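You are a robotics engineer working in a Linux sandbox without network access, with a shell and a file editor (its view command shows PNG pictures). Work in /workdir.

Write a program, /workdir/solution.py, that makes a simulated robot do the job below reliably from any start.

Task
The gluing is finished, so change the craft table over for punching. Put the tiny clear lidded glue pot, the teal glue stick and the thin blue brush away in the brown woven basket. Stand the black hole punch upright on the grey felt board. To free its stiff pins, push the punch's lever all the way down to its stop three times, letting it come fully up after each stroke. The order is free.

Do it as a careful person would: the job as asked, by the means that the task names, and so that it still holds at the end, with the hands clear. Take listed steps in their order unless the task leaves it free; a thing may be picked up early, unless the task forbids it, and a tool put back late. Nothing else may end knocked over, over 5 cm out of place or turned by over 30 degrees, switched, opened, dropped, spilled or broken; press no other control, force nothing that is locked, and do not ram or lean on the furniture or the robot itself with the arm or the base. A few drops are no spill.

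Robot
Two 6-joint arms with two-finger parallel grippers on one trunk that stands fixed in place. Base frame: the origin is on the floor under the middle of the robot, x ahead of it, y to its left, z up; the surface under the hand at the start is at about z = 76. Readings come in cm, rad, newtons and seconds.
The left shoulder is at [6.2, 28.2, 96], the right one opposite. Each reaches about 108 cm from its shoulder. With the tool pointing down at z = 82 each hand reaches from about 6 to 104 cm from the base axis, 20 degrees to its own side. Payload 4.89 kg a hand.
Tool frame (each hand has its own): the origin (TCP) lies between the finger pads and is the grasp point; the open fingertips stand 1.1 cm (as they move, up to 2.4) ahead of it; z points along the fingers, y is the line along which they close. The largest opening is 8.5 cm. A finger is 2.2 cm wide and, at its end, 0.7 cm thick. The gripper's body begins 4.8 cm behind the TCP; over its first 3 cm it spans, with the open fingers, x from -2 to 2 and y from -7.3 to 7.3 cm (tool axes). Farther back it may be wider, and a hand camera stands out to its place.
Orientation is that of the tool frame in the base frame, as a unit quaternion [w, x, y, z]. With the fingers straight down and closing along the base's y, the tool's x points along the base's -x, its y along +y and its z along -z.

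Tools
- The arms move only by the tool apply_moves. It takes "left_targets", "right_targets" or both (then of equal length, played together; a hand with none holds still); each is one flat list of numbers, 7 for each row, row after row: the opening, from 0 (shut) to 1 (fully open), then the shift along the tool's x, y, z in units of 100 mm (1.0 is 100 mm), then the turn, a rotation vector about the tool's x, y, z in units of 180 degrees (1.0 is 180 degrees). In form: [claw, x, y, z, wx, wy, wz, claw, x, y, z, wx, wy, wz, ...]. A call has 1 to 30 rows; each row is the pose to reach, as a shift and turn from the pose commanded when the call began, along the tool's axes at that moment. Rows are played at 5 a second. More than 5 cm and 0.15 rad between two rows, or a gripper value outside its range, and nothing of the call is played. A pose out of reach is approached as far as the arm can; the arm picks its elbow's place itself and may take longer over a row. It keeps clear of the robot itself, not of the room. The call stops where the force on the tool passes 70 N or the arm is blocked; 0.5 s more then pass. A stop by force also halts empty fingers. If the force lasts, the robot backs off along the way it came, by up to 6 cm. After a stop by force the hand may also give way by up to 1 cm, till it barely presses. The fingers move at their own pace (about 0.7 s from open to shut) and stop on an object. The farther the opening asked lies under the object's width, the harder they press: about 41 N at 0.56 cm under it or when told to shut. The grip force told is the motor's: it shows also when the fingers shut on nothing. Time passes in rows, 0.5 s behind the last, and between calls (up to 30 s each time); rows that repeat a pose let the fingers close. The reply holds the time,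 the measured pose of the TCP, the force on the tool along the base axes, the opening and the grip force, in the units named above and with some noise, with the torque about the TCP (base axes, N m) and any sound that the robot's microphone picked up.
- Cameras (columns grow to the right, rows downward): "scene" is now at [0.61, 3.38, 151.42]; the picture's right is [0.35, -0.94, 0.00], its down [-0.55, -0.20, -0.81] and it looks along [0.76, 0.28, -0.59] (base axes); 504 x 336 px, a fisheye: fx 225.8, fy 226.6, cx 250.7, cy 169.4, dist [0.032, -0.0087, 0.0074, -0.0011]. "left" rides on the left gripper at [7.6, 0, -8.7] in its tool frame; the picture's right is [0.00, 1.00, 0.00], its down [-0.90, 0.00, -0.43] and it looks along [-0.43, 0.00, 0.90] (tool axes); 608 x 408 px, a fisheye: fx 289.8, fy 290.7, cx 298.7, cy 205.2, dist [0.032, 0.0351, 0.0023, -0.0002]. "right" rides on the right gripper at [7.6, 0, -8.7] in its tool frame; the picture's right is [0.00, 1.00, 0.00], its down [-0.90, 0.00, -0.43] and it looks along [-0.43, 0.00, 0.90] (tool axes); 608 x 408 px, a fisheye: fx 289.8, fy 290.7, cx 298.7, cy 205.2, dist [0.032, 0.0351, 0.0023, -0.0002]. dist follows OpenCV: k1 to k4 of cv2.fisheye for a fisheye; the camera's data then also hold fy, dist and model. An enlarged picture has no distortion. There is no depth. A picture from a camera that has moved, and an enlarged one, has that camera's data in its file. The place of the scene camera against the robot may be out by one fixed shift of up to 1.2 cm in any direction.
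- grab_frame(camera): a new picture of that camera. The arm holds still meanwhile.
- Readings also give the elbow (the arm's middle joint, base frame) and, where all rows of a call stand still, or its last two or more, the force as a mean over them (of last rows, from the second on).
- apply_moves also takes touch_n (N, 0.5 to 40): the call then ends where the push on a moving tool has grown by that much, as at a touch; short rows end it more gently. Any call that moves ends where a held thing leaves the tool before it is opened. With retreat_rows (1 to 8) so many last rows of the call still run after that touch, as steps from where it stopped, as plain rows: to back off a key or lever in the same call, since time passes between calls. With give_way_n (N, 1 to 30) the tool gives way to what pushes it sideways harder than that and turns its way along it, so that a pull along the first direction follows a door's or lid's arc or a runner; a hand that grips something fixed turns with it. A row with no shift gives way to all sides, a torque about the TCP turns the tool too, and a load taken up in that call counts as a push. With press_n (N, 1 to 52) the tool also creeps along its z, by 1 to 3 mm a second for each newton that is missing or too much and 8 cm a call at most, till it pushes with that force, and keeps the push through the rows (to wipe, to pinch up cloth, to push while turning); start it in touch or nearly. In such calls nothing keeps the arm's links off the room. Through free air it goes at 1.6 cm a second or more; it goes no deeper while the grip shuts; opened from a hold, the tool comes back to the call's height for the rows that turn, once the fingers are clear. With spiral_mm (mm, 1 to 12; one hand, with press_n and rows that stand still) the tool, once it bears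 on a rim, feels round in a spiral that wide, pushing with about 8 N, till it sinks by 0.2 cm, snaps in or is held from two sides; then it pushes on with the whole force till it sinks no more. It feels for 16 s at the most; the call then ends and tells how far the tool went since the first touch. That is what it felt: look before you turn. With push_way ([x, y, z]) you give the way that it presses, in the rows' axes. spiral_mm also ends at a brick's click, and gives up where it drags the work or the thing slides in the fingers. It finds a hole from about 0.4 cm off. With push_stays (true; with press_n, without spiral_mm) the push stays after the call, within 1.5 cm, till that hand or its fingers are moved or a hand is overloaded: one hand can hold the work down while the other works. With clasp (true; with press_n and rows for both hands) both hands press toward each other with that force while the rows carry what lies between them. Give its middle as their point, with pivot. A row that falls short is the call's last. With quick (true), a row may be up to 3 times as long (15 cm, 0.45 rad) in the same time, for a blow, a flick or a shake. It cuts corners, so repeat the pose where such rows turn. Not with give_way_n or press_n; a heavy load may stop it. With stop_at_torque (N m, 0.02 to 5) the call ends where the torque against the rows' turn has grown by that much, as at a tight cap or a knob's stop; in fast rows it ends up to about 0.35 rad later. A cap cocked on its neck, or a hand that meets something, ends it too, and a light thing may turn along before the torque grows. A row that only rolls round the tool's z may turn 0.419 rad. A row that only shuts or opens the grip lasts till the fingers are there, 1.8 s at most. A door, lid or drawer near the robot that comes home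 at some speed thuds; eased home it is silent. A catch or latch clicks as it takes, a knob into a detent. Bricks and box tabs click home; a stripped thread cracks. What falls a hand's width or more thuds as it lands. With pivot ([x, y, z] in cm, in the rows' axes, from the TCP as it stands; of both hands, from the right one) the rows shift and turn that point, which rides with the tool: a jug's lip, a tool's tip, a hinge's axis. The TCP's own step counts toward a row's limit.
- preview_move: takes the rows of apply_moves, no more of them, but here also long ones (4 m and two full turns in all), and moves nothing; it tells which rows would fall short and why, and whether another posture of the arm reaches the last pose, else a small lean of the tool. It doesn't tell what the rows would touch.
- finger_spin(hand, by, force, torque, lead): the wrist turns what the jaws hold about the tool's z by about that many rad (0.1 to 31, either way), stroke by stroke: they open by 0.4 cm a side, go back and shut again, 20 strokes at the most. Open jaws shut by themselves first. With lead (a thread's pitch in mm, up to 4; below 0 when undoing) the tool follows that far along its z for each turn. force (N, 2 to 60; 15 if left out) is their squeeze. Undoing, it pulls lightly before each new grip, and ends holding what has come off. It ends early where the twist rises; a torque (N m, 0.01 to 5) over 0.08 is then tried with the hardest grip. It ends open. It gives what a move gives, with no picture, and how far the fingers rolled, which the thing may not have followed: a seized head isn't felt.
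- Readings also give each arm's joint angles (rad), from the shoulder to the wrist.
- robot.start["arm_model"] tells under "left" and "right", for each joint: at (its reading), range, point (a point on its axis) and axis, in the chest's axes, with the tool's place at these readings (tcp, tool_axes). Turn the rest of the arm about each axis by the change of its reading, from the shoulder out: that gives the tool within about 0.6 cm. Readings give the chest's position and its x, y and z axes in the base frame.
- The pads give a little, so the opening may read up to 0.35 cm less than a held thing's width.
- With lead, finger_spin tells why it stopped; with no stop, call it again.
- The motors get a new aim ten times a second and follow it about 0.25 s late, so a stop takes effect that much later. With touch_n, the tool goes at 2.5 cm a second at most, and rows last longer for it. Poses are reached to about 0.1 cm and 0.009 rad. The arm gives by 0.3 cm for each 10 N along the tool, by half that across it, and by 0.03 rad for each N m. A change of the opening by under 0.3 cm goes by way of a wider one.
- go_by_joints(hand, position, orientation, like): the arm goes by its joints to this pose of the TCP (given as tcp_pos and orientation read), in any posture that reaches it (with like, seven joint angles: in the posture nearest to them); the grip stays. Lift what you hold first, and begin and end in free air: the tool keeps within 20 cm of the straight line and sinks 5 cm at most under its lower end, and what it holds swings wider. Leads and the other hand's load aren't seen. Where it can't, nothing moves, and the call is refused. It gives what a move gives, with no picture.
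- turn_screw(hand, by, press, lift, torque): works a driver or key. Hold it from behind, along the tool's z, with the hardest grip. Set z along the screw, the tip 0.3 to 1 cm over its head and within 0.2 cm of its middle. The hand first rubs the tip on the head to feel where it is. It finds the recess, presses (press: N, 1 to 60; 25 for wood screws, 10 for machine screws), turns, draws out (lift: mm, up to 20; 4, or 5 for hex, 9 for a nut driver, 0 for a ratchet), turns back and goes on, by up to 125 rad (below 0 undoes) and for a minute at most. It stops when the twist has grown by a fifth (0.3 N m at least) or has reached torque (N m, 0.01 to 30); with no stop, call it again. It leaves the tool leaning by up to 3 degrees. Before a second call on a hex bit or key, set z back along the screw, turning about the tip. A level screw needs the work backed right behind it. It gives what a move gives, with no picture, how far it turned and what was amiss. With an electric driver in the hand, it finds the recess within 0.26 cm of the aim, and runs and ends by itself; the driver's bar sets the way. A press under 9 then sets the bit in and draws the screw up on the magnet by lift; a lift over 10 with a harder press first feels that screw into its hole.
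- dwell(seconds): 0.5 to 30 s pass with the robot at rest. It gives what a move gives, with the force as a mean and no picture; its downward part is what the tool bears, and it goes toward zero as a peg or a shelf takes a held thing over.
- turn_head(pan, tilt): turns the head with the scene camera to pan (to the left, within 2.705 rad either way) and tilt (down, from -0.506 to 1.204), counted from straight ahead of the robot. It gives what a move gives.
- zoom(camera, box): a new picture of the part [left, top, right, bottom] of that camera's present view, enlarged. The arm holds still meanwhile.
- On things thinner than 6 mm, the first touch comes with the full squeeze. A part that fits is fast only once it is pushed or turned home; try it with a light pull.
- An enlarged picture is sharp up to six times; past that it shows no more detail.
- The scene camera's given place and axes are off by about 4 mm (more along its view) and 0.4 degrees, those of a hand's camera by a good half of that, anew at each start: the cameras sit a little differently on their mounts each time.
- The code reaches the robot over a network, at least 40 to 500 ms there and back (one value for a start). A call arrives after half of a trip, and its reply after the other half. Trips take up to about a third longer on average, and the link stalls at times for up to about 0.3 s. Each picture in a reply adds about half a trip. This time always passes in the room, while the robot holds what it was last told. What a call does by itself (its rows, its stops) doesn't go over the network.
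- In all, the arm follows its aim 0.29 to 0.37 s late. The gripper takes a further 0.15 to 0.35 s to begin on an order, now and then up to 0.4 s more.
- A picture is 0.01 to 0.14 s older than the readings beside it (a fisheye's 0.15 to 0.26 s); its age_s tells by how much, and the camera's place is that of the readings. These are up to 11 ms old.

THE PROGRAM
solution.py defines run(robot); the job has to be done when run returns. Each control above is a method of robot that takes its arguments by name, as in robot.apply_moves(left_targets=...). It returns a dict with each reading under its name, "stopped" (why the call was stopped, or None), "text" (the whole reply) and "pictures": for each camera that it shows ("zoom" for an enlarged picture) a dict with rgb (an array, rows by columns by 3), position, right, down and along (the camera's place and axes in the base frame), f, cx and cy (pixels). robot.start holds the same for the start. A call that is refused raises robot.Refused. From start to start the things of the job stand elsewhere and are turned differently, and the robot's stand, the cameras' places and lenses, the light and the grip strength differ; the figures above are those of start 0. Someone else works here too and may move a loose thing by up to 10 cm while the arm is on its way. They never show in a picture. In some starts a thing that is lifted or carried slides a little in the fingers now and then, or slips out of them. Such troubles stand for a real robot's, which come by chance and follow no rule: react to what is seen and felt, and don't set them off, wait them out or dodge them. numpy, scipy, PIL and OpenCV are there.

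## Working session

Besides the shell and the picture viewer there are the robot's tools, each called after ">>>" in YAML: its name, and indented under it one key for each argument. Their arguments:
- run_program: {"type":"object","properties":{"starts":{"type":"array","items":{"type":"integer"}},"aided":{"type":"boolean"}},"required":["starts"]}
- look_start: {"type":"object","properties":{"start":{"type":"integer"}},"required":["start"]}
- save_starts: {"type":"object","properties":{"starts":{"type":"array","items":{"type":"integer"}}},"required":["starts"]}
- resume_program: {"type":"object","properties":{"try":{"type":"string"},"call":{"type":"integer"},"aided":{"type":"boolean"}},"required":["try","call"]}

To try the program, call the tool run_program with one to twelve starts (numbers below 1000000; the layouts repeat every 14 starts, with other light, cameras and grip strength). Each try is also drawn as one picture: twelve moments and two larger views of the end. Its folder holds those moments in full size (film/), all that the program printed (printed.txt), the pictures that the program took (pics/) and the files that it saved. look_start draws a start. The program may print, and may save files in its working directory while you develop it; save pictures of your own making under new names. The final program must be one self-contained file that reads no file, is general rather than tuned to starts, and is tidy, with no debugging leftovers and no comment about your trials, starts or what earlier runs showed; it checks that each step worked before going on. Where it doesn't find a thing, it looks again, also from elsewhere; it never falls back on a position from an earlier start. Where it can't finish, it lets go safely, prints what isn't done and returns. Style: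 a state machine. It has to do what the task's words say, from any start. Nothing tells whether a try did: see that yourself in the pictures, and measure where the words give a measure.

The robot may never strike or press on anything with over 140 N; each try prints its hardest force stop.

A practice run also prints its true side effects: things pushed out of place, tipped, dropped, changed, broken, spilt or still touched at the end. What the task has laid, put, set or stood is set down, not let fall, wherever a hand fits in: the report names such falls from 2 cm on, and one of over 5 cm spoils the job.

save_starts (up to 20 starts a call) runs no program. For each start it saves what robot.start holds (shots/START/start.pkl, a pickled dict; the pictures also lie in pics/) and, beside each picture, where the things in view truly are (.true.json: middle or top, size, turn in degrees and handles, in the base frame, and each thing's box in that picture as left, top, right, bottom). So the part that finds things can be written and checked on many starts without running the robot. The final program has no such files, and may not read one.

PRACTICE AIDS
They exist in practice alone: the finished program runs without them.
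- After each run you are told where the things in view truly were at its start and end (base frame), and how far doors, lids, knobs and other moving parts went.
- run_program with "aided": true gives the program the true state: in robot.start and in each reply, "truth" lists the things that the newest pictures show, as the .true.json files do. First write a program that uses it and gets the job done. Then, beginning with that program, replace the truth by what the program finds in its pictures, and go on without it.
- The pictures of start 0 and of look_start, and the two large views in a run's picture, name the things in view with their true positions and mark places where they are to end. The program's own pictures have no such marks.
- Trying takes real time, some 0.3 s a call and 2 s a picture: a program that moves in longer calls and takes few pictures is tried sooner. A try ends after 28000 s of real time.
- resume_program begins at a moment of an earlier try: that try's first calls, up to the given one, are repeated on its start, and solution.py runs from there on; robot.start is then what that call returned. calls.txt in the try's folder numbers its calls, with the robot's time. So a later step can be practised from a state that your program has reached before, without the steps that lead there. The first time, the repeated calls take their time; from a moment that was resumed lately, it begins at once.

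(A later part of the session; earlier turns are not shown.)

```bash
cd /workdir && cat src/a_head.py src/b_kin.py
```

```text
"""Change the craft table over from gluing to punching.

The left hand sets the glue pot, the glue stick and the brush down in the basket.  The right
hand pinches the punch by its lever, stands it on the felt board and strokes the lever.
Lengths are in cm, angles in rad, forces in N; places are in the base frame.
"""
import contextlib
import functools
import itertools
import math
from dataclasses import dataclass, field, replace

import cv2
import numpy as np
from scipy import ndimage, optimize
from scipy.spatial.transform import Rotation

UP = np.array([0.0, 0.0, 1.0])
TABLE = 76.0
CRUISE = TABLE + 17.5            # whatever travels above this height clears all things

BASKET_RIM_HEIGHT = 14.0
BASKET_TOP, BASKET_HANDLE_REACH, BASKET_FLOOR, BASKET_LASHINGS = 14.6, 13.0, 0.7, 44
BASKET_WALL = np.array([(0.0, 0.7), (4.4, 0.7), (7.0, 3.1), (7.8, 4.3), (8.85, 8.0), (8.85, 14.3),
                        (10.4, 14.3)])   # (radius, height) along the inside
BOARD_SIZE, BOARD_HEIGHT = np.array([30.0, 19.0]), 1.2
POT_RADIUS, POT_HEIGHT = 1.1, 2.1
STICK_RADIUS, STICK_LENGTH, STICK_CAP = 1.23, 9.7, 4.3
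STICK_CAP_PROFILE = ((-1.75, 1.0), (1.7, 1.0), (2.05, 0.65), (2.15, 0.1))   # (along the cap, share of the radius)
BRUSH_RADIUS, BRUSH_LENGTH, BRUSH_HANDLE = 0.25, 18.6, 14.7
PUNCH_HALF_BASE = (5.25, 5.75)
LEVER_SLOPE, LEVER_TRAVEL = math.radians(14), 2.15
LEVER_PINCH = (3.9, 6.9)         # (ahead of the punch's middle, above its foot)
LEVER_PUSH = (3.2, 7.35)


class Trouble(Exception):
    """A step did not work; the state machine recovers and tries again."""


class OutOfSight(Trouble):
    """A hand's camera cannot be brought to look at a place."""


class NotFound(Trouble):
    """The whole table has been searched in vain."""


class OutOfCalls(Exception):
    """The job has taken so long that it is given up."""


def heading(angle):
    return np.array([math.cos(angle), math.sin(angle), 0.0])


def bearing(vector):
    return math.atan2(vector[1], vector[0])


def wrapped(angle):
    return (angle + np.pi) % (2 * np.pi) - np.pi


def level_distance(a, b):
    return math.hypot(a[0] - b[0], a[1] - b[1])


def at_height(point, z):
    return np.array([point[0], point[1], z], float)


POT, STICK, BRUSH = "glue pot", "glue stick", "brush"
BASKET, BOARD, PUNCH, LEVER = "basket", "felt board", "hole punch", "lever strokes"
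SHAPES = {POT: (POT_RADIUS, POT_HEIGHT), STICK: (STICK_RADIUS, STICK_LENGTH), BRUSH: (BRUSH_RADIUS, BRUSH_LENGTH)}

HOVER, RELEASE_GAP = 6.0, 1.0
UPRIGHT_GRIP_DEPTH = {POT: 1.3, STICK: 2.6}
GRIP_PITCHES = (0.0, -0.12, 0.12, -0.25, 0.25, -0.4, 0.4, -0.6, 0.6, -0.8, 0.8)
PINCH_OPENING, PINCH_RUN, CARRY_GAP = 3.6, 7.0, 1.6
SKEWS, SLIDE_OPENING = np.arange(-6, 7) / 10, 6.5
BARE_STRIP_MIDDLE, BARE_STRIP_REACH = (1.0, -38.0), (9.0, 13.0)   # from the board's middle; to either side
MOST_TROUBLES, MOST_CALLS = 7, 900


# A thing that is picked up lying is gripped this far from one end and leant against the basket's wall:
# (incline, how far its foot stands beyond the basket's middle), the preferred way first.
GRIP_FROM_END = {STICK: (2.8, 1.2), BRUSH: (5.0, 2.5)}
LEANS = {STICK: ((0.61, -0.3), (0.45, 1.0)), BRUSH: ((0.8, 4.0), (0.7, 5.5), (0.59, 6.7))}


@dataclass
class Sighting:
    """Where a thing is.  axis runs along it: to the cap, the bristles, the lever's free end."""
    centre: np.ndarray
    axis: np.ndarray = field(default_factory=lambda: UP)
    quality: float = 1.0

    @property
    def upright(self):
        return self.axis[2] > 0.7

    def agrees_with(self, other, within=1.0):
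        return level_distance(self.centre, other.centre) < within and self.axis @ other.axis > 0.99


# ---------------------------------------------------------------------------- arm geometry
# A pose is [x, y, z, yaw, pitch, roll].  With all angles 0 the fingers point down and the
# camera is on the robot's side; positive pitch swings the fingers toward the camera's side.

FULL_OPENING = 8.5
FOOT_RADIUS = 27.0               # of the robot's dark stand on the floor
PAN_AXIS = np.array([6.0, 42.0, 96.0])
UPPER_ARM, FOREARM, WRIST_OFFSET, WRIST_LINK, TOOL_LENGTH = 42.5, 39.2, 13.4, 10.0, 24.2
JOINT_LOW = np.array([-2.9, -1.6, 0.22, -1.08, -2.55, -2.9])
JOINT_HIGH = np.array([2.9, 1.9, 2.8, 4.7, 2.55, 2.9])
SIDE_SIGN = {"left": 1, "right": -1}


def pose(point, yaw=0.0, pitch=0.0, roll=0.0):
    return np.array([*point, yaw, pitch, roll], float)


def shifted(tool, shift):
    return tool + np.array([*shift, 0.0, 0.0, 0.0])


def tool_axes(tools):
    """Rotation matrices (columns: the tool's x, y, z) of one pose or many."""
    angles = np.reshape(tools, (-1, 6))[:, 3:] + [0.0, np.pi, 0.0]
    return Rotation.from_euler("ZYX", angles).as_matrix().reshape(np.shape(tools)[:-1] + (3, 3))


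def pose_from_axes(point, matrix):
    yaw, pitch, roll = Rotation.from_matrix(matrix * [-1, 1, -1]).as_euler("ZYX")
    return pose(point, yaw, pitch, -roll)


def fingertip(opening):
    """How far the fingertips stand ahead of the TCP."""
    return math.sqrt(5.7 ** 2 - (opening / 2 - 0.6) ** 2) - 3.27


def between(start, end, step, turn):
    """Evenly spaced poses after start, up to and including end."""
    change = end - start
    count = max(1, math.ceil(np.linalg.norm(change[:3]) / step), math.ceil(np.abs(change[3:]).sum() / turn))
    return start + change * (np.arange(1, count + 1) / count)[:, None]


def arm_solution(side, tools, posture):
    """Joint angles, and points along the wrist and forearm, for each pose."""
    sign, tools = SIDE_SIGN[side], np.reshape(tools, (-1, 6))
    matrices = tool_axes(tools)
    x, z = matrices[..., 0], matrices[..., 2]
    shoulder = PAN_AXIS * [1, sign, 1]
    wrist = tools[:, :3] - TOOL_LENGTH * z - shoulder
    span = np.maximum(np.hypot(wrist[:, 0], wrist[:, 1]), WRIST_OFFSET)
    pan = np.arctan2(wrist[:, 1], wrist[:, 0]) + np.arcsin(sign * WRIST_OFFSET / span)
    out = np.stack([np.cos(pan), np.sin(pan), 0 * pan], 1)
    across = np.cross(UP, out)
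    link = np.cross(z, across)
    link *= posture / np.maximum(np.linalg.norm(link, axis=1, keepdims=True), 1e-9)
    knuckle = wrist - WRIST_LINK * link
    reach, rise = np.vecdot(knuckle, out), knuckle[:, 2]
    cosine = (reach ** 2 + rise ** 2 - UPPER_ARM ** 2 - FOREARM ** 2) / (2 * UPPER_ARM * FOREARM)
    bend = np.arccos(np.clip(cosine, -1, 1))
    lean = np.arctan2(reach, rise) - np.arctan2(FOREARM * np.sin(bend), UPPER_ARM + FOREARM * np.cos(bend))
    nod = wrapped(lean + bend - np.arctan2(np.vecdot(link, out), link[:, 2]) - 0.23) + 0.23 + np.pi / 2
    swing = np.arctan2(np.vecdot(z, np.cross(across, link)), -sign * np.vecdot(z, across))
    spin = sign * np.arctan2(np.vecdot(np.cross(link, x), z), -np.vecdot(link, x))
    elbow = UPPER_ARM * (out * np.sin(lean)[:, None] + UP * np.cos(lean)[:, None])
    forearm_end = knuckle + sign * WRIST_OFFSET * across
    points = np.stack([knuckle, forearm_end, 0.75 * forearm_end + 0.25 * elbow, (forearm_end + elbow) / 2, elbow], 1)
    return np.stack([-sign * pan, lean, bend, nod, swing, spin], 1), points + shoulder


def within_limits(joints):
    return np.all((joints > JOINT_LOW) & (joints < JOINT_HIGH) & ((np.abs(joints) > 0.2) | (np.arange(6) != 4)), -1)


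def hand_spheres(opening):
    """Spheres (x, y, z, radius) that cover the hand; the first eight are the fingers."""
    half, tip = opening / 2, fingertip(opening)
    knuckle = 5.0 + 0.11 * opening
    fingers = [(x, s * (half + 0.4), tip - back, 0.55) for s in (1, -1) for x in (0.55, -0.55) for back in (0.55, 1.8)]
    linkage = [(0, s * y, z, r) for s in (1, -1) for y, z, r in (
        (half + 1.2, tip - 4.0, 1.5), ((half + 1.2 + knuckle) / 2, -4.0, 1.5), (knuckle, -6.3, 1.3), (2.0, -7.5, 2.3))]
    housing = [(0, 0, z, 3.9) for z in (-12, -15, -18, -21)] + [(0, 0, -TOOL_LENGTH, 5.6)]
    fittings = [(8.1, 0, -10.0, 1.8), (5.3, 0, -11.4, 1.0), (-4.2, 0, -9.5, 1.6), (-4.2, 0, -11.0, 1.6)]
    return np.array(fingers + linkage + housing + fittings, float)


def placed(spheres, tools):
    """Centres of spheres that ride with the tool, for each pose."""
    tools = np.reshape(tools, (-1, 6))
    return tools[:, None, :3] + np.einsum("nij,kj->nki", tool_axes(tools), spheres[:, :3])


@dataclass
class Post:
    """An upright cylinder on the table that the arm keeps away from."""
    centre: np.ndarray
    radius: float
    top: float

    def distance(self, points):
        outward = np.linalg.norm(points[..., :2] - self.centre[:2], axis=-1) - self.radius
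        upward = points[..., 2] - self.top
        inside = np.minimum(np.maximum(outward, upward), 0)
        return np.hypot(np.maximum(outward, 0), np.maximum(upward, 0)) + inside


@dataclass
class Bowl:
    """The basket's wall, for a hand that reaches inside."""
    centre: np.ndarray

    def distance(self, points):
        radius = np.linalg.norm(points[..., :2] - self.centre[:2], axis=-1)
        section = np.stack([radius, points[..., 2] - TABLE], -1)[..., None, :]
        start, stretch = BASKET_WALL[1:-1], np.diff(BASKET_WALL[1:], axis=0)
        share = np.clip(np.vecdot(section - start, stretch) / np.vecdot(stretch, stretch), 0, 1)
        gap = np.linalg.norm(section - start - share[..., None] * stretch, axis=-1).min(-1)
        beneath = section[..., 0, 1] < np.interp(radius, *BASKET_WALL.T)
        return np.where(beneath & (radius > BASKET_WALL[1, 0]), -gap, gap)


def capsule_gap(points, radii, start, end, radius):
    """For each pose, the least gap between its spheres and the capsule from start to end."""
    offsets, stretch = points - np.reshape(start, (-1, 1, 3)), np.reshape(end - start, (-1, 1, 3))
    share = np.clip(np.vecdot(offsets, stretch) / np.vecdot(stretch, stretch), 0, 1)
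    return (np.linalg.norm(offsets - share[..., None] * stretch, axis=-1) - radii - radius).min(1)


def self_gap(side, tools, links):
    """For each pose, how far the open hand and the wrist stay outside wide capsules round the rest of the robot."""
    spheres = hand_spheres(FULL_OPENING)
    points = np.concatenate([placed(spheres, tools), links[:, :2]], 1)
    radii = np.minimum(np.append(spheres[:, 3], [4.0, 4.0]), 4.0)
    head = np.flatnonzero(spheres[:, 2] > -12)
    knuckle, forearm_end, elbow = links[:, 0], links[:, 1], links[:, -1]
    own, other = PAN_AXIS * [1, SIDE_SIGN[side], 1], PAN_AXIS * [1, -SIDE_SIGN[side], 1]
    aside = knuckle - forearm_end
    folds = [(forearm_end, knuckle, 8.5), (forearm_end, elbow, 8.5)]
    body = [(own, own + 1.2 * aside, 11.5), (own + aside, elbow + aside, 10.5), (own, own - 40 * UP, 13.0),
            (other + 40 * UP, other - 40 * UP, 26.0), (0 * UP, 150 * UP, 15.0)]
    return np.min([capsule_gap(points[:, head], radii[head], *capsule) for capsule in folds]
                  + [capsule_gap(points, radii, *capsule) for capsule in body], 0)


def attainable(side, tools, posture):
    """For each pose, whether the arm reaches it with its joints in range and well clear of the robot itself."""
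    joints, links = arm_solution(side, tools, posture)
    return within_limits(joints) & (self_gap(side, tools, links) > 0)


def clearance(side, tools, opening, obstacles, posture=1):
    """For each pose, the least gap between the arm and the obstacles; -inf if out of reach."""
    links, spheres = arm_solution(side, tools, posture)[1], hand_spheres(opening)
    points = np.concatenate([placed(spheres, tools), links], 1)
    radii = np.concatenate([spheres[:, 3], np.full(links.shape[1], 5.6)])
    gaps = (points[..., 2] - radii - TABLE)[:, 8:].min(1)
    for obstacle in obstacles:
        gaps = np.minimum(gaps, (obstacle.distance(points) - radii).min(1))
    return np.where(attainable(side, tools, posture), gaps, -np.inf)
```

```bash
cd /workdir && cat src/c_arm.py src/d_view.py
```

```text
# ---------------------------------------------------------------------------- moving

class Link:
    """The connection to the robot; keeps the newest readings."""

    def __init__(self, robot):
        self.robot, self.readings = robot, dict(robot.start)
        self.calls_left = MOST_CALLS

    def call(self, control, **arguments):
        self.calls_left -= 1
        if self.calls_left < 0:
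            raise OutOfCalls
        try:
            reply = getattr(self.robot, control)(**arguments)
        except self.robot.Refused as refusal:
            raise Trouble(f"{control} was refused: {refusal}") from None
        self.readings.update(reply)
        return reply

    def zoom(self, camera, centre, half):
        box = [*(centre - half).tolist(), *(centre + half).tolist()]
        return self.call("zoom", camera=camera, box=box)["pictures"]["zoom"]

    def head_view(self, target, half_span):
        """Turns the head to target and returns the scene camera's enlarged view of half_span round it."""
        lens = self.robot.start["pictures"]["scene"]
        way = target - lens["position"]
        tilt = math.atan2(-way[2], level_distance(target, lens["position"]))
        self.call("turn_head", pan=bearing(target), tilt=min(tilt, 1.2))
        half = lens["f"] * math.atan2(half_span, np.linalg.norm(way))
        return View(self.zoom("scene", np.array([lens["cx"], lens["cy"]]), half))


class Arm:
    """One arm with its gripper and hand camera."""

    def __init__(self, link, side):
        self.link, self.side = link, side
        self.tool = self.measured_pose()
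        self.opening = min(self.read("gripper_width"), FULL_OPENING)
        self.load = None        # spheres round the held thing, in the tool's frame
        picture, matrix = link.readings["pictures"][side], tool_axes(self.tool)
        self.lens = {key: value for key, value in picture.items() if key != "rgb"}
        self.picture_size = np.array(picture["rgb"].shape[1::-1])
        self.camera_mount = matrix.T @ (picture["position"] - self.tool[:3])
        self.camera_axes = {key: matrix.T @ picture[key] for key in ("right", "down", "along")}

    def read(self, name):
        return np.array(self.link.readings[f"{self.side}_{name}"], float)[()]

    def measured_pose(self):
        matrix = Rotation.from_quat(self.read("orientation"), scalar_first=True).as_matrix()
        return pose_from_axes(self.read("tcp_pos"), matrix)

    @property
    def posture(self):
        """1 with the wrist as it is at rest, -1 with the wrist flipped over."""
        return 1 if self.read("joint angles")[5] > 0 else -1

    def adopt_measured_pose(self):
        measured = self.measured_pose()
        measured[3] = self.tool[3] + wrapped(measured[3] - self.tool[3])
        self.tool = measured

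    def play(self, tools, **options):
        """Plays poses as rows.  Returns True if a touch ended them."""
        for first in range(0, len(tools), 20):
            batch, start = np.array(tools[first:first + 20]), self.tool
            matrix = tool_axes(start)
            turns = Rotation.from_matrix(matrix.T @ tool_axes(batch)).as_rotvec()
            rows = np.column_stack([np.full(len(batch), self.opening / FULL_OPENING),
                                    (batch[:, :3] - start[:3]) @ matrix / 10, turns / np.pi])
            targets = {f"{self.side}_targets": rows.ravel().tolist()}
            if np.abs(batch - start).max() > 1.0 or np.abs(turns).max() > 0.05:
                shortfall = self.link.call("preview_move", **targets).get(f"{self.side} hand would fall short")
                if shortfall:
                    raise Trouble(f"the {self.side} hand would fall short: {shortfall}")
            reply = self.link.call("apply_moves", **targets, **options)
            self.tool, stop = batch[-1], reply["stopped"]
            if stop and "as much as was asked" in stop:
                line = np.vstack([start, batch])
                line = np.vstack([between(a, b, 0.02, 0.002) for a, b in zip(line, line[1:])])
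                self.tool = line[np.linalg.norm(line[:, :3] - self.read("tcp_pos"), axis=1).argmin()]
                return True
            if stop or "out of reach" in reply["text"]:
                self.adopt_measured_pose()
                if stop and "left the tool" in stop:
                    self.load = None
                raise Trouble(stop or f"the {self.side} hand fell short of its aim")
        return False

    def move(self, *waypoints, step=4.0, turn=0.13, guard=None):
        """Moves in straight lines and checks the arrival.  With guard, a touch is trouble."""
        corners = [self.tool, *waypoints]
        tools = np.vstack([between(a, b, step, turn) for a, b in zip(corners, corners[1:])])
        if self.play([*tools, tools[-1]], **({"touch_n": guard} if guard else {})):
            raise Trouble(f"the {self.side} hand touched something on its way")
        if np.linalg.norm(self.read("tcp_pos") - self.tool[:3]) > 1.0:
            self.adopt_measured_pose()
            raise Trouble(f"the {self.side} hand did not arrive")

    def feel(self, shift, force, step=0.2):
        """Creeps along shift till a touch; returns whether there was one."""
        return self.play(between(self.tool, shifted(self.tool, shift), step, 1.0), touch_n=force)

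    def set_opening(self, opening):
        """Opens or shuts the fingers and returns their measured gap."""
        self.opening = opening
        self.play([self.tool] * 3)
        return self.read("gripper_width")

    def is_holding(self):
        return self.load is not None and self.read("gripper_width") > 0.15

    def raised(self, tool, posture):
        """The pose above this one at which hand and load clear all things, kept within reach."""
        spheres = hand_spheres(0) if self.load is None else np.vstack([hand_spheres(0), self.load])
        lowest = (placed(spheres, tool)[0, :, 2] - spheres[:, 3]).min()
        high = shifted(tool, UP * max(0.0, CRUISE - lowest))
        inward = heading(bearing(PAN_AXIS * [1, SIDE_SIGN[self.side], 1] - high[:3]))
        options = np.array([shifted(high, inward * pull) for pull in sorted(range(-8, 16), key=abs)])
        return options[np.argmax(attainable(self.side, options, posture))]

    def is_smooth(self, corners, posture):
        tools = np.vstack([corners[0]] + [between(a, b, 3.0, 0.1) for a, b in zip(corners, corners[1:])])
        joints = arm_solution(self.side, tools, posture)[0]
        return clearance(self.side, tools[1:], 0, [], posture).min() > 0 and np.abs(np.diff(joints, axis=0)).max() < 0.6

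    def travel(self, goal, posture=1):
        """Goes up, across and down to goal; the way down is guarded."""
        departure = self.raised(self.tool, self.posture)
        for winding in sorted((-1, 0, 1), key=lambda turns: abs(goal[3] + 2 * np.pi * turns - self.tool[3])):
            end = goal + [0, 0, 0, 2 * np.pi * winding, 0, 0]
            arrival = self.raised(end, posture)
            if posture == self.posture and self.is_smooth([departure, arrival], posture):
                self.move(departure, arrival, step=4.0 if self.load is None else 2.5)
                break
        else:
            end, arrival = goal, self.raised(goal, posture)
            self.move(self.raised(shifted(departure, 6 * UP), self.posture))
            self.swing_to(self.raised(shifted(arrival, 6 * UP), posture), posture)
            self.move(arrival)
        if np.linalg.norm(end - arrival) > 0.01:
            self.move(end, step=2.0, guard=6.0)

    def swing_to(self, goal, posture):
        joints = np.insert(arm_solution(self.side, goal, posture)[0][0], 2, 0.0)
        orientation = Rotation.from_matrix(tool_axes(goal)).as_quat(scalar_first=True)
        reply = self.link.call("go_by_joints", hand=self.side, position=goal[:3].tolist(),
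                               orientation=orientation.tolist(), like=joints.tolist())
        self.tool = goal
        if reply["stopped"] or np.linalg.norm(self.read("tcp_pos") - goal[:3]) > 1.0:
            self.adopt_measured_pose()
            raise Trouble(reply["stopped"] or f"the {self.side} arm did not swing round")

    def park(self):
        berth = pose((40.0, 48.0 * SIDE_SIGN[self.side], TABLE + 34))
        if np.linalg.norm(self.tool[:3] - berth[:3]) > 1.0:
            self.travel(berth)

    def viewpoint(self, target, distance, azimuth, slant, obstacles):
        """A reachable pose whose camera sees target along azimuth, slant away from straight down."""
        options, costs = [], []
        for more_slant in np.arange(0.0, 0.8, 0.1):
            for more_turn in (0.0, 0.4, -0.4, 0.8, -0.8, 1.3, -1.3, 2.0, -2.0):
                yaw, tilt = azimuth + more_turn, slant + more_slant
                tool = pose((0, 0, 0), yaw, 0.34 - tilt)
                eye = target - distance * (math.sin(tilt) * heading(yaw) - math.cos(tilt) * UP)
                options.append(shifted(tool, eye - tool_axes(tool) @ self.camera_mount))
                costs.append(more_slant + 0.3 * abs(more_turn))
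        options = np.array(options)
        usable = (clearance(self.side, options, FULL_OPENING, obstacles) > 3) & (options[:, 2] > TABLE + 12)
        if not usable.any():
            raise OutOfSight(f"the {self.side} camera cannot be brought to look there")
        return options[np.where(usable, costs, np.inf).argmin()]

    def picture(self, target, half_span):
        """The hand camera's enlarged view of half_span round target."""
        tool = self.measured_pose()
        matrix = tool_axes(tool)
        lens = dict(self.lens, position=tool[:3] + matrix @ self.camera_mount,
                    **{key: matrix @ axis for key, axis in self.camera_axes.items()})
        half = lens["f"] * math.atan2(half_span, np.linalg.norm(target - lens["position"]))
        half = min(half, self.picture_size[1] / 2 - 1)
        centre = np.clip(project(lens, target), half, self.picture_size - half)
        return View(self.link.zoom(self.side, centre, half), tool, self.read("gripper_width"), self.load)

    def look(self, target, half_span, distance, azimuth=0.0, slant=0.0, obstacles=()):
        self.travel(self.viewpoint(target, distance, azimuth, slant, obstacles))
        if self.load is None and self.opening < FULL_OPENING:
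            self.set_opening(FULL_OPENING)
        return self.picture(target, half_span)



# ---------------------------------------------------------------------------- pictures

def project(camera, points):
    """Pixel places of base-frame points."""
    local = (points - camera["position"]) @ np.array([camera["right"], camera["down"], camera["along"]]).T
    if camera.get("model") == "fisheye":
        off_axis = np.maximum(np.hypot(local[..., 0], local[..., 1]), 1e-9)
        angle = np.arctan2(off_axis, local[..., 2])
        scale = angle * np.polyval([*camera["dist"][::-1], 1.0], angle ** 2) / off_axis
    else:
        scale = 1 / np.maximum(local[..., 2], 1e-3)
    focus = np.array([camera["f"], camera.get("fy", camera["f"])])
    return local[..., :2] * scale[..., None] * focus + [camera["cx"], camera["cy"]]


def outline(camera, points):
    """The convex outline of points in the picture."""
    return cv2.convexHull(np.clip(project(camera, points), -4000, 4000).astype(np.float32))[:, 0]


def blurred(image, sigma):
    return cv2.GaussianBlur(image.astype(np.float32), (0, 0), sigma)


def halved(image):
    return cv2.resize(image, None, fx=0.5, fy=0.5, interpolation=cv2.INTER_AREA)


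def correlated(image, kernel):
    return cv2.filter2D(image.astype(np.float32), -1, kernel.astype(np.float32), borderType=cv2.BORDER_CONSTANT)


def ramp(value, zero, one):
    return np.clip((value - zero) / (one - zero), 0, 1)


def warmth(colour):
    """0 for grey, above it for brown and yellow, below it for blue."""
    return (colour[..., 0] - colour[..., 2]) / (colour[..., 0] + colour[..., 2] + 0.02)


def palest(colours):
    """The mean of the palest colours, glints apart."""
    paleness = colours.min(1)
    low, high = np.percentile(paleness, [88, 99])
    return colours[(paleness >= low) & (paleness <= high)].mean(0) + 1


def box(xs, ys, zs):
    return np.array([(x, y, z) for x in xs for y in ys for z in zs], float)


def hand_outlines(opening, load):
    """Corners of convex shapes that cover what a hand's camera sees of the hand and its load."""
    half, tip = opening / 2, fingertip(opening)
    finger = box((-1.25, 1.25), (half - 0.1, half + 1.5), (tip + 0.1, tip - 4.2))
    linkage = np.vstack([box((-1.9, 1.9), (half, half + 3.0), (tip - 3.8,)), box((-2.0, 2.0), (2.0, 7.3), (-5.0, -7.5))])
    parts = [part * [1, side, 1] for part in (finger, linkage) for side in (1, -1)]
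    parts.append(box((-2.3, 2.3), (-4.0, 4.0), (-4.8, -7.5)))
    if load is not None and len(load):
        parts.append((load[:, None, :3] + load[:, None, 3:] * box(*[(-1.1, 1.1)] * 3)).reshape(-1, 3))
    return parts


class View:
    """An enlarged picture with a mask of what the robot's hand leaves free.

    Its colours are scaled so that white is 1; the tint of white is taken from what is not overexposed.
    """

    def __init__(self, data, tool=None, opening=FULL_OPENING, load=None):
        self.camera, self.eye = data, np.array(data["position"], float)
        self.free = np.ones(data["rgb"].shape[:2], np.uint8)
        if tool is not None:
            for part in hand_outlines(opening, load):
                cv2.fillConvexPoly(self.free, outline(data, placed(part, tool)[0]).astype(np.int32), 0)
        colours = blurred(data["rgb"], 1.5)[self.free > 0]
        tint = palest(colours[colours.max(1) <= max(250, np.percentile(colours.max(1), 20))])
        self.colour = data["rgb"].astype(np.float32) / (tint / tint.mean() * palest(colours).mean())

    def plan(self, centre, half_span, step):
        return Plan(self, centre, half_span, step)

    def ray(self, pixel):
        camera = self.camera
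        way = ((pixel[0] - camera["cx"]) * np.array(camera["right"]) + (pixel[1] - camera["cy"]) * np.array(camera["down"])
               + camera["f"] * np.array(camera["along"]))
        return way / np.linalg.norm(way)

    def lifted(self, point, z):
        """The point at height z that lies on the same line of sight."""
        return self.eye + (point - self.eye) * (z - self.eye[2]) / (point[..., 2:] - self.eye[2])

    def sample(self, image, points):
        pixels = project(self.camera, points).astype(np.float32)
        return cv2.remap(image, pixels[..., 0], pixels[..., 1], cv2.INTER_LINEAR)


class Plan:
    """A view redrawn to scale on the level plane through centre; rows run along x, columns along y."""

    def __init__(self, view, centre, half_span, step):
        self.step = step
        offsets = step * np.arange(-round(half_span / step), round(half_span / step) + 1)
        self.points = centre + np.stack([*np.meshgrid(offsets, offsets, indexing="ij"), np.zeros((len(offsets),) * 2)], -1)
        pixels_per_step = step * view.camera["f"] / np.linalg.norm(centre - view.eye)
        self.colour = view.sample(blurred(view.colour, max(0.3, 0.4 * pixels_per_step)), self.points)
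        self.seen = ndimage.binary_erosion(view.sample(view.free.astype(np.float32), self.points) > 0.99, iterations=2)
        self.brightness = self.colour.mean(-1)

    def offsets(self, reach):
        """The x and y offsets, in cm, of a kernel's cells."""
        line = self.step * np.arange(-math.ceil(reach / self.step), math.ceil(reach / self.step) + 1)
        return np.meshgrid(line, line, indexing="ij")

    def mean_over(self, image, kernel, least_seen=0.5, factor=1.0):
        """The mean of image times factor under kernel round each cell; nan where too little of it is seen."""
        kernel = kernel / kernel.sum()
        share = correlated(self.seen, kernel)
        return np.where(share > least_seen, correlated(image * self.seen, kernel * factor) / np.maximum(share, 0.01), np.nan)

    def detail(self, fine, coarse, soft):
        """Brightness against the surroundings, squashed so that faint and strong lines count alike."""
        level = np.log(self.brightness + 0.03)
        detail = blurred(level, fine / self.step) - blurred(level, coarse / self.step)
        return detail / (np.abs(detail) + soft) * self.seen

    def peak(self, score):
        """The best score and its place."""
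        cell = np.unravel_index(np.nan_to_num(score, nan=-np.inf).argmax(), score.shape)
        return np.nan_to_num(score[cell], nan=-np.inf), self.points[cell]
```

```bash
cd /workdir && cat src/e_detect.py src/e_eyes.py
```

```text
# ---------------------------------------------------------------------------- finding things in pictures

# Each spot_ function searches half_span round near, on a surface at near's height, and returns
# its sightings, the likeliest first.

def ranked(sightings):
    return sorted(sightings, key=lambda seen: -seen.quality)


def band(radii, middle, width):
    return np.exp(-((radii - middle) / width) ** 2)


def spot_basket(view, near, half_span):
    """The basket, by its rim: paler than the weave, with evenly spaced lashings."""
    plan = view.plan(near + BASKET_RIM_HEIGHT * UP, half_span + 11, 0.1)
    x, y = plan.offsets(11.0)
    radii, angles = np.hypot(x, y), np.arctan2(y, x)
    rim, weave = band(radii, 9.65, 0.45), band(radii, 8.4, 0.4)
    detail = plan.detail(0.1, 0.4, 0.15)
    lashings = np.hypot(*(plan.mean_over(detail, rim, 0.35, wave(BASKET_LASHINGS * angles)) for wave in (np.cos, np.sin)))
    red, green = plan.colour[..., 0], plan.colour[..., 1]
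    brown = np.clip((red - green) / (red + green + 0.02), 0, 0.2)
    browner_inside = plan.mean_over(brown, weave, 0.35) - plan.mean_over(brown, rim, 0.35)
    quality, place = plan.peak(lashings + 2 * browner_inside)
    return [Sighting(at_height(place, near[2]), UP, quality)]


def beyond_board(x, y, axis):
    """How far the offsets x, y from the board's middle lie outside its edge; below 0 inside."""
    lengthwise, crosswise = np.abs(x * axis[0] + y * axis[1]), np.abs(y * axis[0] - x * axis[1])
    return np.maximum(lengthwise - BOARD_SIZE[0] / 2, crosswise - BOARD_SIZE[1] / 2)


def spot_board(view, near, half_span):
    """The middle of the felt board's top: a grey rectangle without checks."""
    plan = view.plan(near + BOARD_HEIGHT * UP, half_span + 18, 0.25)
    colour = blurred(plan.colour, 1.2)
    brightness = colour.mean(-1)
    tinted = np.maximum(ramp(np.abs(warmth(colour)), 0.04, 0.09), ramp(brightness, 0.85, 0.95))
    felt = 1 - 2 * ndimage.grey_closing(tinted, size=13)
    plan.seen &= brightness > 0.25
    found = []
    for angle in np.radians(np.arange(0, 180, 5)):
        beyond = beyond_board(*plan.offsets(20.0), heading(angle))
        quality, place = plan.peak(plan.mean_over(felt, beyond < 0, 0.4) + plan.mean_over(felt, np.abs(beyond + 1) < 1, 0.4)
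                                   - plan.mean_over(felt, np.abs(beyond - 1) < 1, 0.3))
        found.append(Sighting(place, heading(angle), quality))
    return ranked(found)[:1]


def spot_pot(view, near, half_span):
    """The upright pot, by its lid: concentric edges, and a pale rim round a darker ring."""
    plan = view.plan(near + POT_HEIGHT * UP, half_span, 0.05)
    x, y = plan.offsets(1.4)
    radii, angles = np.hypot(x, y), np.arctan2(y, x)
    detail, rim_shows = plan.detail(0.04, 0.13, 0.02), []
    for eighth in range(8):
        sector = np.floor(angles / (np.pi / 4)) % 8 == eighth
        rim, ring = band(radii, 1.17, 0.06) * sector, band(radii, 0.96, 0.06) * sector
        rim_shows.append(correlated(detail, rim / rim.sum() - ring / ring.sum()))
    slope_x, slope_y = np.gradient(blurred(np.log(plan.brightness + 0.03), 0.7), plan.step)
    edges = (slope_x + 1j * slope_y) ** 2 / (slope_x ** 2 + slope_y ** 2 + 0.01) * plan.seen
    circles = band(radii, 1.1, 0.2) * np.exp(2j * angles)
    concentric = (correlated(edges.real, circles.real) + correlated(edges.imag, circles.imag)) / np.abs(circles).sum()
    score = np.sort(rim_shows, 0)[:6].mean(0) + 1.5 * concentric
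    peaks = (score == ndimage.maximum_filter(score, 41)) & (score > 0.5)
    return ranked(Sighting(place - UP * POT_HEIGHT / 2, UP, quality) for place, quality in zip(plan.points[peaks], score[peaks]))


def patches(plan, mask, least_area, bridged):
    """The points of each patch of mask; gaps narrower than bridged do not part a patch."""
    mask = mask & plan.seen
    labels, count = ndimage.label(ndimage.maximum_filter(mask, round(bridged / plan.step) + 1))
    areas = ndimage.sum_labels(mask, labels, np.arange(count + 1)) * plan.step ** 2
    return [plan.points[mask & (labels == label)] for label in np.flatnonzero(areas > least_area)]


def long_axis(points):
    return heading(bearing(np.linalg.svd(points - points.mean(0), full_matrices=False)[2][0]))


def level_hull(points):
    return cv2.convexHull(points[:, :2].astype(np.float32))


def hull_middle(hull, z):
    moments = cv2.moments(hull)
    return np.array([moments["m10"] / moments["m00"], moments["m01"] / moments["m00"], z])


def match_cap(view, patch, z, axis):
    """Lays the stick's cap, centred at height z, over a patch; the quality is the share that they have in common."""
    across = heading(bearing(axis) + np.pi / 2)
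    circle = np.array([math.cos(a) * across + math.sin(a) * np.cross(axis, across) for a in np.arange(16) * np.pi / 8])
    cap = np.vstack([along * axis + STICK_RADIUS * share * circle for along, share in STICK_CAP_PROFILE])
    seen, level = level_hull(patch), patch[0, 2]
    centre = target = view.lifted(hull_middle(seen, level), z)
    for _ in range(3):
        model = level_hull(view.lifted(centre + cap, level))
        centre = centre + target - view.lifted(hull_middle(model, level), z)
    common = cv2.intersectConvexConvex(model, seen)[0]
    quality = common / (cv2.contourArea(model) + cv2.contourArea(seen) - common)
    return Sighting(centre - axis * (STICK_LENGTH - STICK_CAP) / 2, axis, quality)


def spot_stick(view, near, half_span):
    """The glue stick, upright or lying, by its teal cap."""
    plan = view.plan(near + STICK_LENGTH / 2 * UP, half_span, 0.08)
    red, green, blue = np.moveaxis(plan.colour + 0.02, -1, 0)
    tinged = ndimage.binary_opening((red < 0.87 * green) & (blue > 0.8 * green) & (blue < 1.25 * green), iterations=3)
    teal = ndimage.binary_propagation(tinged & (red < 0.68 * green), mask=tinged)
    found = []
    for patch in patches(plan, teal, 1.5, 0.2):
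        upright = match_cap(view, patch, near[2] + STICK_LENGTH - STICK_CAP / 2, UP)
        lying = [match_cap(view, patch, near[2] + STICK_RADIUS, way * long_axis(patch)) for way in (1, -1)]
        found += ranked([upright, min(lying, key=lambda seen: body_tint(view, seen))])[:1]
    return ranked(found)


def body_tint(view, stick):
    """How unlike an even white it is where the lying stick's body would be."""
    across = np.cross(UP, stick.axis)
    points = np.array([[stick.centre + along * stick.axis + aside * across for along in np.linspace(-4.4, 0.2, 24)]
                       for aside in np.linspace(-0.7, 0.7, 5)])
    colour = view.sample(blurred(view.colour, 1.0), points)
    return np.maximum(warmth(colour), 0).mean() + 0.2 * ramp(colour.mean(-1), 0.4, 0.1).mean()


def spot_brush(view, near, half_span):
    """The lying brush, by its handle: a thin blue line that is thickest toward the ferrule."""
    plan = view.plan(near + 2 * BRUSH_RADIUS * UP, half_span, 0.06)
    red, green, blue = np.moveaxis(plan.colour + 0.02, -1, 0)
    found = []
    for patch in patches(plan, (blue > 1.25 * green) & (blue > 1.35 * red), 0.4, 1.0):
        axis, offsets = long_axis(patch), patch - patch.mean(0)
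        if (offsets @ axis).min() + (offsets @ axis).max() > 0:
            axis = -axis
        if (offsets @ np.cross(UP, axis)).std() < 0.3:
            ferrule = patch.mean(0) + (offsets @ axis).max() * axis
            quality = 1 - abs(np.ptp(offsets @ axis) / BRUSH_HANDLE - 1)
            found.append(Sighting(ferrule - axis * (BRUSH_HANDLE - BRUSH_LENGTH / 2), axis, quality))
    return ranked(found)


def punch_parts():
    """Corners of the convex parts of the punch: x toward the lever's free end, z above its foot."""
    base = np.vstack([box((-5.25, 5.25), (-4.9, 4.9), (0.0, 1.2)), box((-4.4, 4.4), (-5.75, 5.75), (0.0, 1.2)),
                      box((-4.7, 4.7), (-5.2, 5.2), (1.6,))])
    block = box((-4.3, -0.25), (-5.1, 5.1), (1.6, 3.7))
    profile = [(-3.2, 3.8), (-2.2, 4.65), (-0.8, 5.45), (1.0, 6.15), (2.7, 6.65), (4.3, 7.0)]
    ribs = [np.vstack([box((x,), (-5.3, 5.3), (z - 0.55, z)), box((x + 0.3,), (-2.0, 2.0), (z + 0.3,))]) for x, z in profile]
    return [base, np.vstack([block, *ribs[:3]]), np.vstack(ribs[2:])]


PUNCH_PARTS = punch_parts()


def base_corners(punch):
    return punch.centre + Rotation.from_euler("z", bearing(punch.axis)).apply(PUNCH_PARTS[0])


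def punch_likeness(colour, black=0.22):
    """1 where a picture is untinted and either as dark as black or, like the glossy lever, without texture."""
    brightness = colour.mean(-1)
    level = np.log(brightness + 0.15)
    roughness = blurred(np.abs(blurred(level, 0.6) - blurred(level, 1.6)), 2.0)
    plain = ndimage.grey_dilation(ramp(roughness / np.percentile(roughness, 60), 0.42, 0.22), size=7)
    return np.minimum(np.maximum(plain, ramp(brightness, 1.5 * black, black)), ramp(warmth(blurred(colour, 1.0)), 0.24, 0.14))


class PunchEvidence:
    """Scores places of the punch by how well its outline follows the edges in a view."""

    def __init__(self, view, near):
        self.camera = view.camera
        colour, self.free = halved(view.colour), halved(view.free.astype(np.float32))
        likeness = punch_likeness(colour, 0.11 if near[2] > TABLE else 0.22)   # shadows are darker on the felt
        darkness = ramp(np.log(colour.mean(-1) + 0.03), -0.3, -1.7)
        pixels_per_cm = 0.5 * view.camera["f"] / np.linalg.norm(near - view.eye)
        self.contrast = (self.standing_out(likeness, 1.5 * pixels_per_cm) + self.standing_out(likeness, 0.35 * pixels_per_cm)
                         + self.standing_out(darkness, 0.2 * pixels_per_cm)) / 3

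    def standing_out(self, image, sigma):
        around = blurred(image * self.free, sigma) / np.maximum(blurred(self.free, sigma), 0.01)
        return (image - around) * self.free / (0.4 * sigma)

    def covered(self, foot, angle):
        turn = Rotation.from_euler("z", angle).as_matrix()
        mask = np.zeros(self.free.shape, np.uint8)
        for part in PUNCH_PARTS:
            corners = (outline(self.camera, foot + part @ turn.T) - 0.5) * 8
            cv2.fillConvexPoly(mask, corners.astype(np.int32), 1, shift=4)
        return mask

    def score(self, foot, angle):
        """Near 1 where all of the outline lies on edges of full contrast."""
        mask = self.covered(foot, angle)
        return cv2.mean(self.contrast, mask)[0] * math.sqrt(cv2.countNonZero(mask)) / 3.8


def fit_punch(views, near, angles):
    """The place and turn of the upright punch that match the views best, searched from near at each of angles."""
    evidence = [PunchEvidence(view, near) for view in views]

    def scores(guess):
        return np.array([each.score(at_height(guess, near[2]), guess[2] / 6) for each in evidence])

    def refined(guess, size, tries):
        simplex = guess + np.vstack([np.zeros(3), size * np.eye(3)])
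        return optimize.minimize(lambda trial: -scores(trial).mean(), guess, method="Nelder-Mead",
                                 options={"initial_simplex": simplex, "maxfev": tries, "xatol": 0.03, "fatol": 1e-3})

    fits = sorted((refined(np.array([near[0], near[1], 6 * angle]), 1.5, 60) for angle in angles), key=lambda fit: fit.fun)
    best = min((refined(fit.x, 0.5, 70) for fit in fits[:3]), key=lambda fit: fit.fun).x
    return Sighting(at_height(best, near[2]), heading(best[2] / 6), (scores(best).mean() + scores(best).min()) / 2)


def spot_punch(view, near, half_span):
    """The punch's rough place: a dark lump of its size that is not the robot's own stand."""
    plan = view.plan(near + 4.5 * UP, half_span + 11, 0.25)
    likeness = view.sample(cv2.resize(punch_likeness(halved(view.colour)), view.free.shape[::-1]), plan.points)
    plan.seen &= np.linalg.norm(view.lifted(plan.points, 0.0)[..., :2], axis=-1) > FOOT_RADIUS
    radii = np.hypot(*plan.offsets(12.0))
    quality, place = plan.peak(plan.mean_over(likeness - ramp(plan.brightness, 0.6, 0.9), radii < 5.5, 0.6)
                               - plan.mean_over(likeness, np.abs(radii - 9.5) < 1.5, 0.3))
    return [Sighting(at_height(place, near[2]), UP, quality)]


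# ---------------------------------------------------------------------------- searching the table

@dataclass
class Search:
    """How a thing is looked for, and from what quality on a sighting is worth a closer look, or sure."""
    side: str
    spot: object
    height: float
    half_span: float
    distance: float
    possible: float
    sure: float


SEARCHES = {
    POT: Search("left", spot_pot, 1.0, 11.0, 27.0, 1.1, 1.2),
    STICK: Search("left", spot_stick, 5.0, 14.0, 36.0, 0.3, 0.65),
    BRUSH: Search("left", spot_brush, 0.5, 16.0, 36.0, 0.3, 0.7),
    BASKET: Search("left", spot_basket, 8.0, 15.0, 32.0, 0.14, 0.165),
    BOARD: Search("right", spot_board, 1.0, 26.0, 52.0, 1.4, 1.9),
    PUNCH: Search("right", spot_punch, 3.0, 12.0, 32.0, 0.4, 0.45),
}
# Overlapping parts of the table that together cover each hand's reach.
LOOKOUTS = {"left": ((55, 24), (84, 18), (60, 0), (58, 50), (82, 44), (80, -6)),
            "right": ((52, -6), (52, -42), (50, -66), (78, -42), (78, -10))}
LOOKOUT_SPAN, LOOKOUT_DISTANCE = 25.0, 50.0


class Eyes:
    """Finds things with the cameras and remembers where each was last seen."""

    def __init__(self, left, right):
        self.link, self.arms = left.link, {"left": left, "right": right}
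        self.known, self.stowed, self.overviews = {}, {}, {}
        self.close_view = None
        self.doubted, self.cleared = set(), set()

    def surest(self, name, view, near, half_span):
        search = SEARCHES[name]
        found = search.spot(view, near, half_span)
        return found[0] if found and found[0].quality > search.sure else None

    def guesses(self, name):
        """Places to look at closely: the last known one, then what kept and new overviews suggest."""
        search = SEARCHES[name]
        lookouts = LOOKOUTS[search.side]
        kept = [lookout for lookout in lookouts if lookout in self.overviews]
        lookouts = sorted(lookouts, key=lambda lookout: lookout in kept)
        if name in self.known:
            last = self.known[name].centre
            kept, lookouts = [], sorted(lookouts, key=lambda lookout: level_distance(lookout, last))
            yield last
        for lookout, is_new in [(each, False) for each in kept] + [(each, True) for each in lookouts]:
            middle = at_height(lookout, TABLE)
            if is_new:
                self.overviews[lookout] = self.arms[search.side].look(middle, LOOKOUT_SPAN, LOOKOUT_DISTANCE)
            for seen in search.spot(self.overviews[lookout], middle, LOOKOUT_SPAN + 3)[:2]:
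                if seen.quality > search.possible:
                    yield seen.centre

    def look_closely(self, name, place):
        """Looks down on place, again if the thing shows off to the side; None if it is not there."""
        search = SEARCHES[name]
        for _ in range(3):
            place = at_height(place, TABLE)
            self.close_view = self.arms[search.side].look(place + search.height * UP, search.half_span, search.distance)
            found = search.spot(self.close_view, place, search.half_span + 1)
            if not found or found[0].quality < search.possible:
                return None
            if level_distance(found[0].centre, place) < 0.3 * search.half_span:
                expected = name in self.known and found[0].agrees_with(self.known[name], within=2.0)
                return found[0] if expected or found[0].quality > search.sure else None
            place = found[0].centre
        return None

    def measure_punch(self, place):
        """The punch's exact place and turn, from the close view and two slanted ones; None if they disagree."""
        search = SEARCHES[PUNCH]
        place = at_height(place, TABLE + BOARD_HEIGHT * (self.beyond_board(place) < 0))
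        views = [self.close_view] + [
            self.arms[search.side].look(place + search.height * UP, search.half_span, search.distance, azimuth, 0.7)
            for azimuth in (0.8, -0.8)]
        punch = fit_punch(views, place, np.arange(8) * np.pi / 4)
        level = self.level_under(punch)
        if level != place[2]:
            punch = fit_punch(views, at_height(punch.centre, level), [bearing(punch.axis)])
        return punch if punch.quality > 0.2 else None

    def level_under(self, punch):
        """The height of the punch's foot; if it is tilted over the board's edge, of its sole under the lever's front."""
        if self.beyond_board(punch.centre) < 0:
            return TABLE + BOARD_HEIGHT
        if self.beyond_board(base_corners(punch)).min() > -0.5:
            return TABLE
        return TABLE + BOARD_HEIGHT * (1 - self.beyond_board(punch.centre + LEVER_PINCH[0] * punch.axis) / 8)

    def find(self, name):
        for place in self.guesses(name):
            try:
                seen = self.look_closely(name, place)
                if seen and name == PUNCH:
                    seen = self.measure_punch(seen.centre)
            except OutOfSight:
                continue
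            if seen:
                if name in self.doubted and seen.agrees_with(self.known[name]):
                    self.cleared.add(name)
                self.doubted.discard(name)
                self.known[name] = seen
                return seen
        raise NotFound(f"the {name} is nowhere to be seen")

    def glance_at_basket(self):
        """Measures the basket's place anew, from where the hand is now if it shows from there."""
        place = at_height(self.known[BASKET].centre, TABLE)
        seen = self.surest(BASKET, self.arms["left"].picture(place + SEARCHES[BASKET].height * UP, 16.0), place, 16.0)
        self.known[BASKET] = seen or self.find(BASKET)
        return self.known[BASKET]

    def glance_at_board(self):
        """Follows the board if the head's camera shows that it has been moved; returns whether it has."""
        place = at_height(self.known[BOARD].centre, TABLE)
        seen = self.surest(BOARD, self.link.head_view(place, 30.0), place, 12.0)
        moved = seen is not None and level_distance(seen.centre, place) > 2.5
        if moved:
            self.known[BOARD] = seen
        return moved

    def looks_unmoved(self, name):
        """Whether the view from where the hand is now agrees with a thing's known place.

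        That view is the less sure one, so a doubt that a look from above has cleared is not raised again.
        """
        if name in self.cleared:
            self.cleared.remove(name)
            return True
        search, known = SEARCHES[name], self.known[name]
        arm, place = self.arms[search.side], at_height(known.centre, TABLE)
        if name == PUNCH:
            found, least = [fit_punch([arm.picture(known.centre + 3 * UP, 11.0)], known.centre, [bearing(known.axis)])], 0.12
        else:
            half_span = SHAPES[name][1] / 2 + 5
            found, least = search.spot(arm.picture(known.centre, half_span), place, half_span), search.possible
        if found and found[0].quality > least and found[0].agrees_with(known, within=1.5):
            return True
        self.doubted.add(name)
        return False

    def beyond_board(self, points):
        if BOARD not in self.known:
            return np.full(np.shape(points)[:-1], np.inf)
        board = self.known[BOARD]
        offsets = points - board.centre
        return beyond_board(offsets[..., 0], offsets[..., 1], board.axis)

    def punch_is_on_board(self):
        return self.beyond_board(base_corners(self.known[PUNCH])).max() < 0

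    def is_in_basket(self, name):
        """Looks into the basket, from the sides too if the thing does not show from above."""
        search = SEARCHES[BASKET]
        floor = self.find(BASKET).centre + BASKET_FLOOR * UP
        for azimuth in (None, 0.0, 1.5):
            view = self.close_view if azimuth is None else self.arms["left"].look(
                floor + 4 * UP, search.half_span, search.distance + 4, azimuth, 0.3)
            if any(seen.quality > SEARCHES[name].possible and level_distance(seen.centre, floor) < 6.5
                   for seen in SEARCHES[name].spot(view, floor, 12.0)):
                return True
        return False

    def note_stowed(self, name, spheres):
        self.stowed[name] = spheres - [*self.known[BASKET].centre, 0.0]

    def contents(self, but):
        """Spheres round what else has been put in the basket."""
        others = [spheres for name, spheres in self.stowed.items() if name != but]
        return np.vstack([np.zeros((0, 4)), *others]) + [*self.known[BASKET].centre, 0.0]
```

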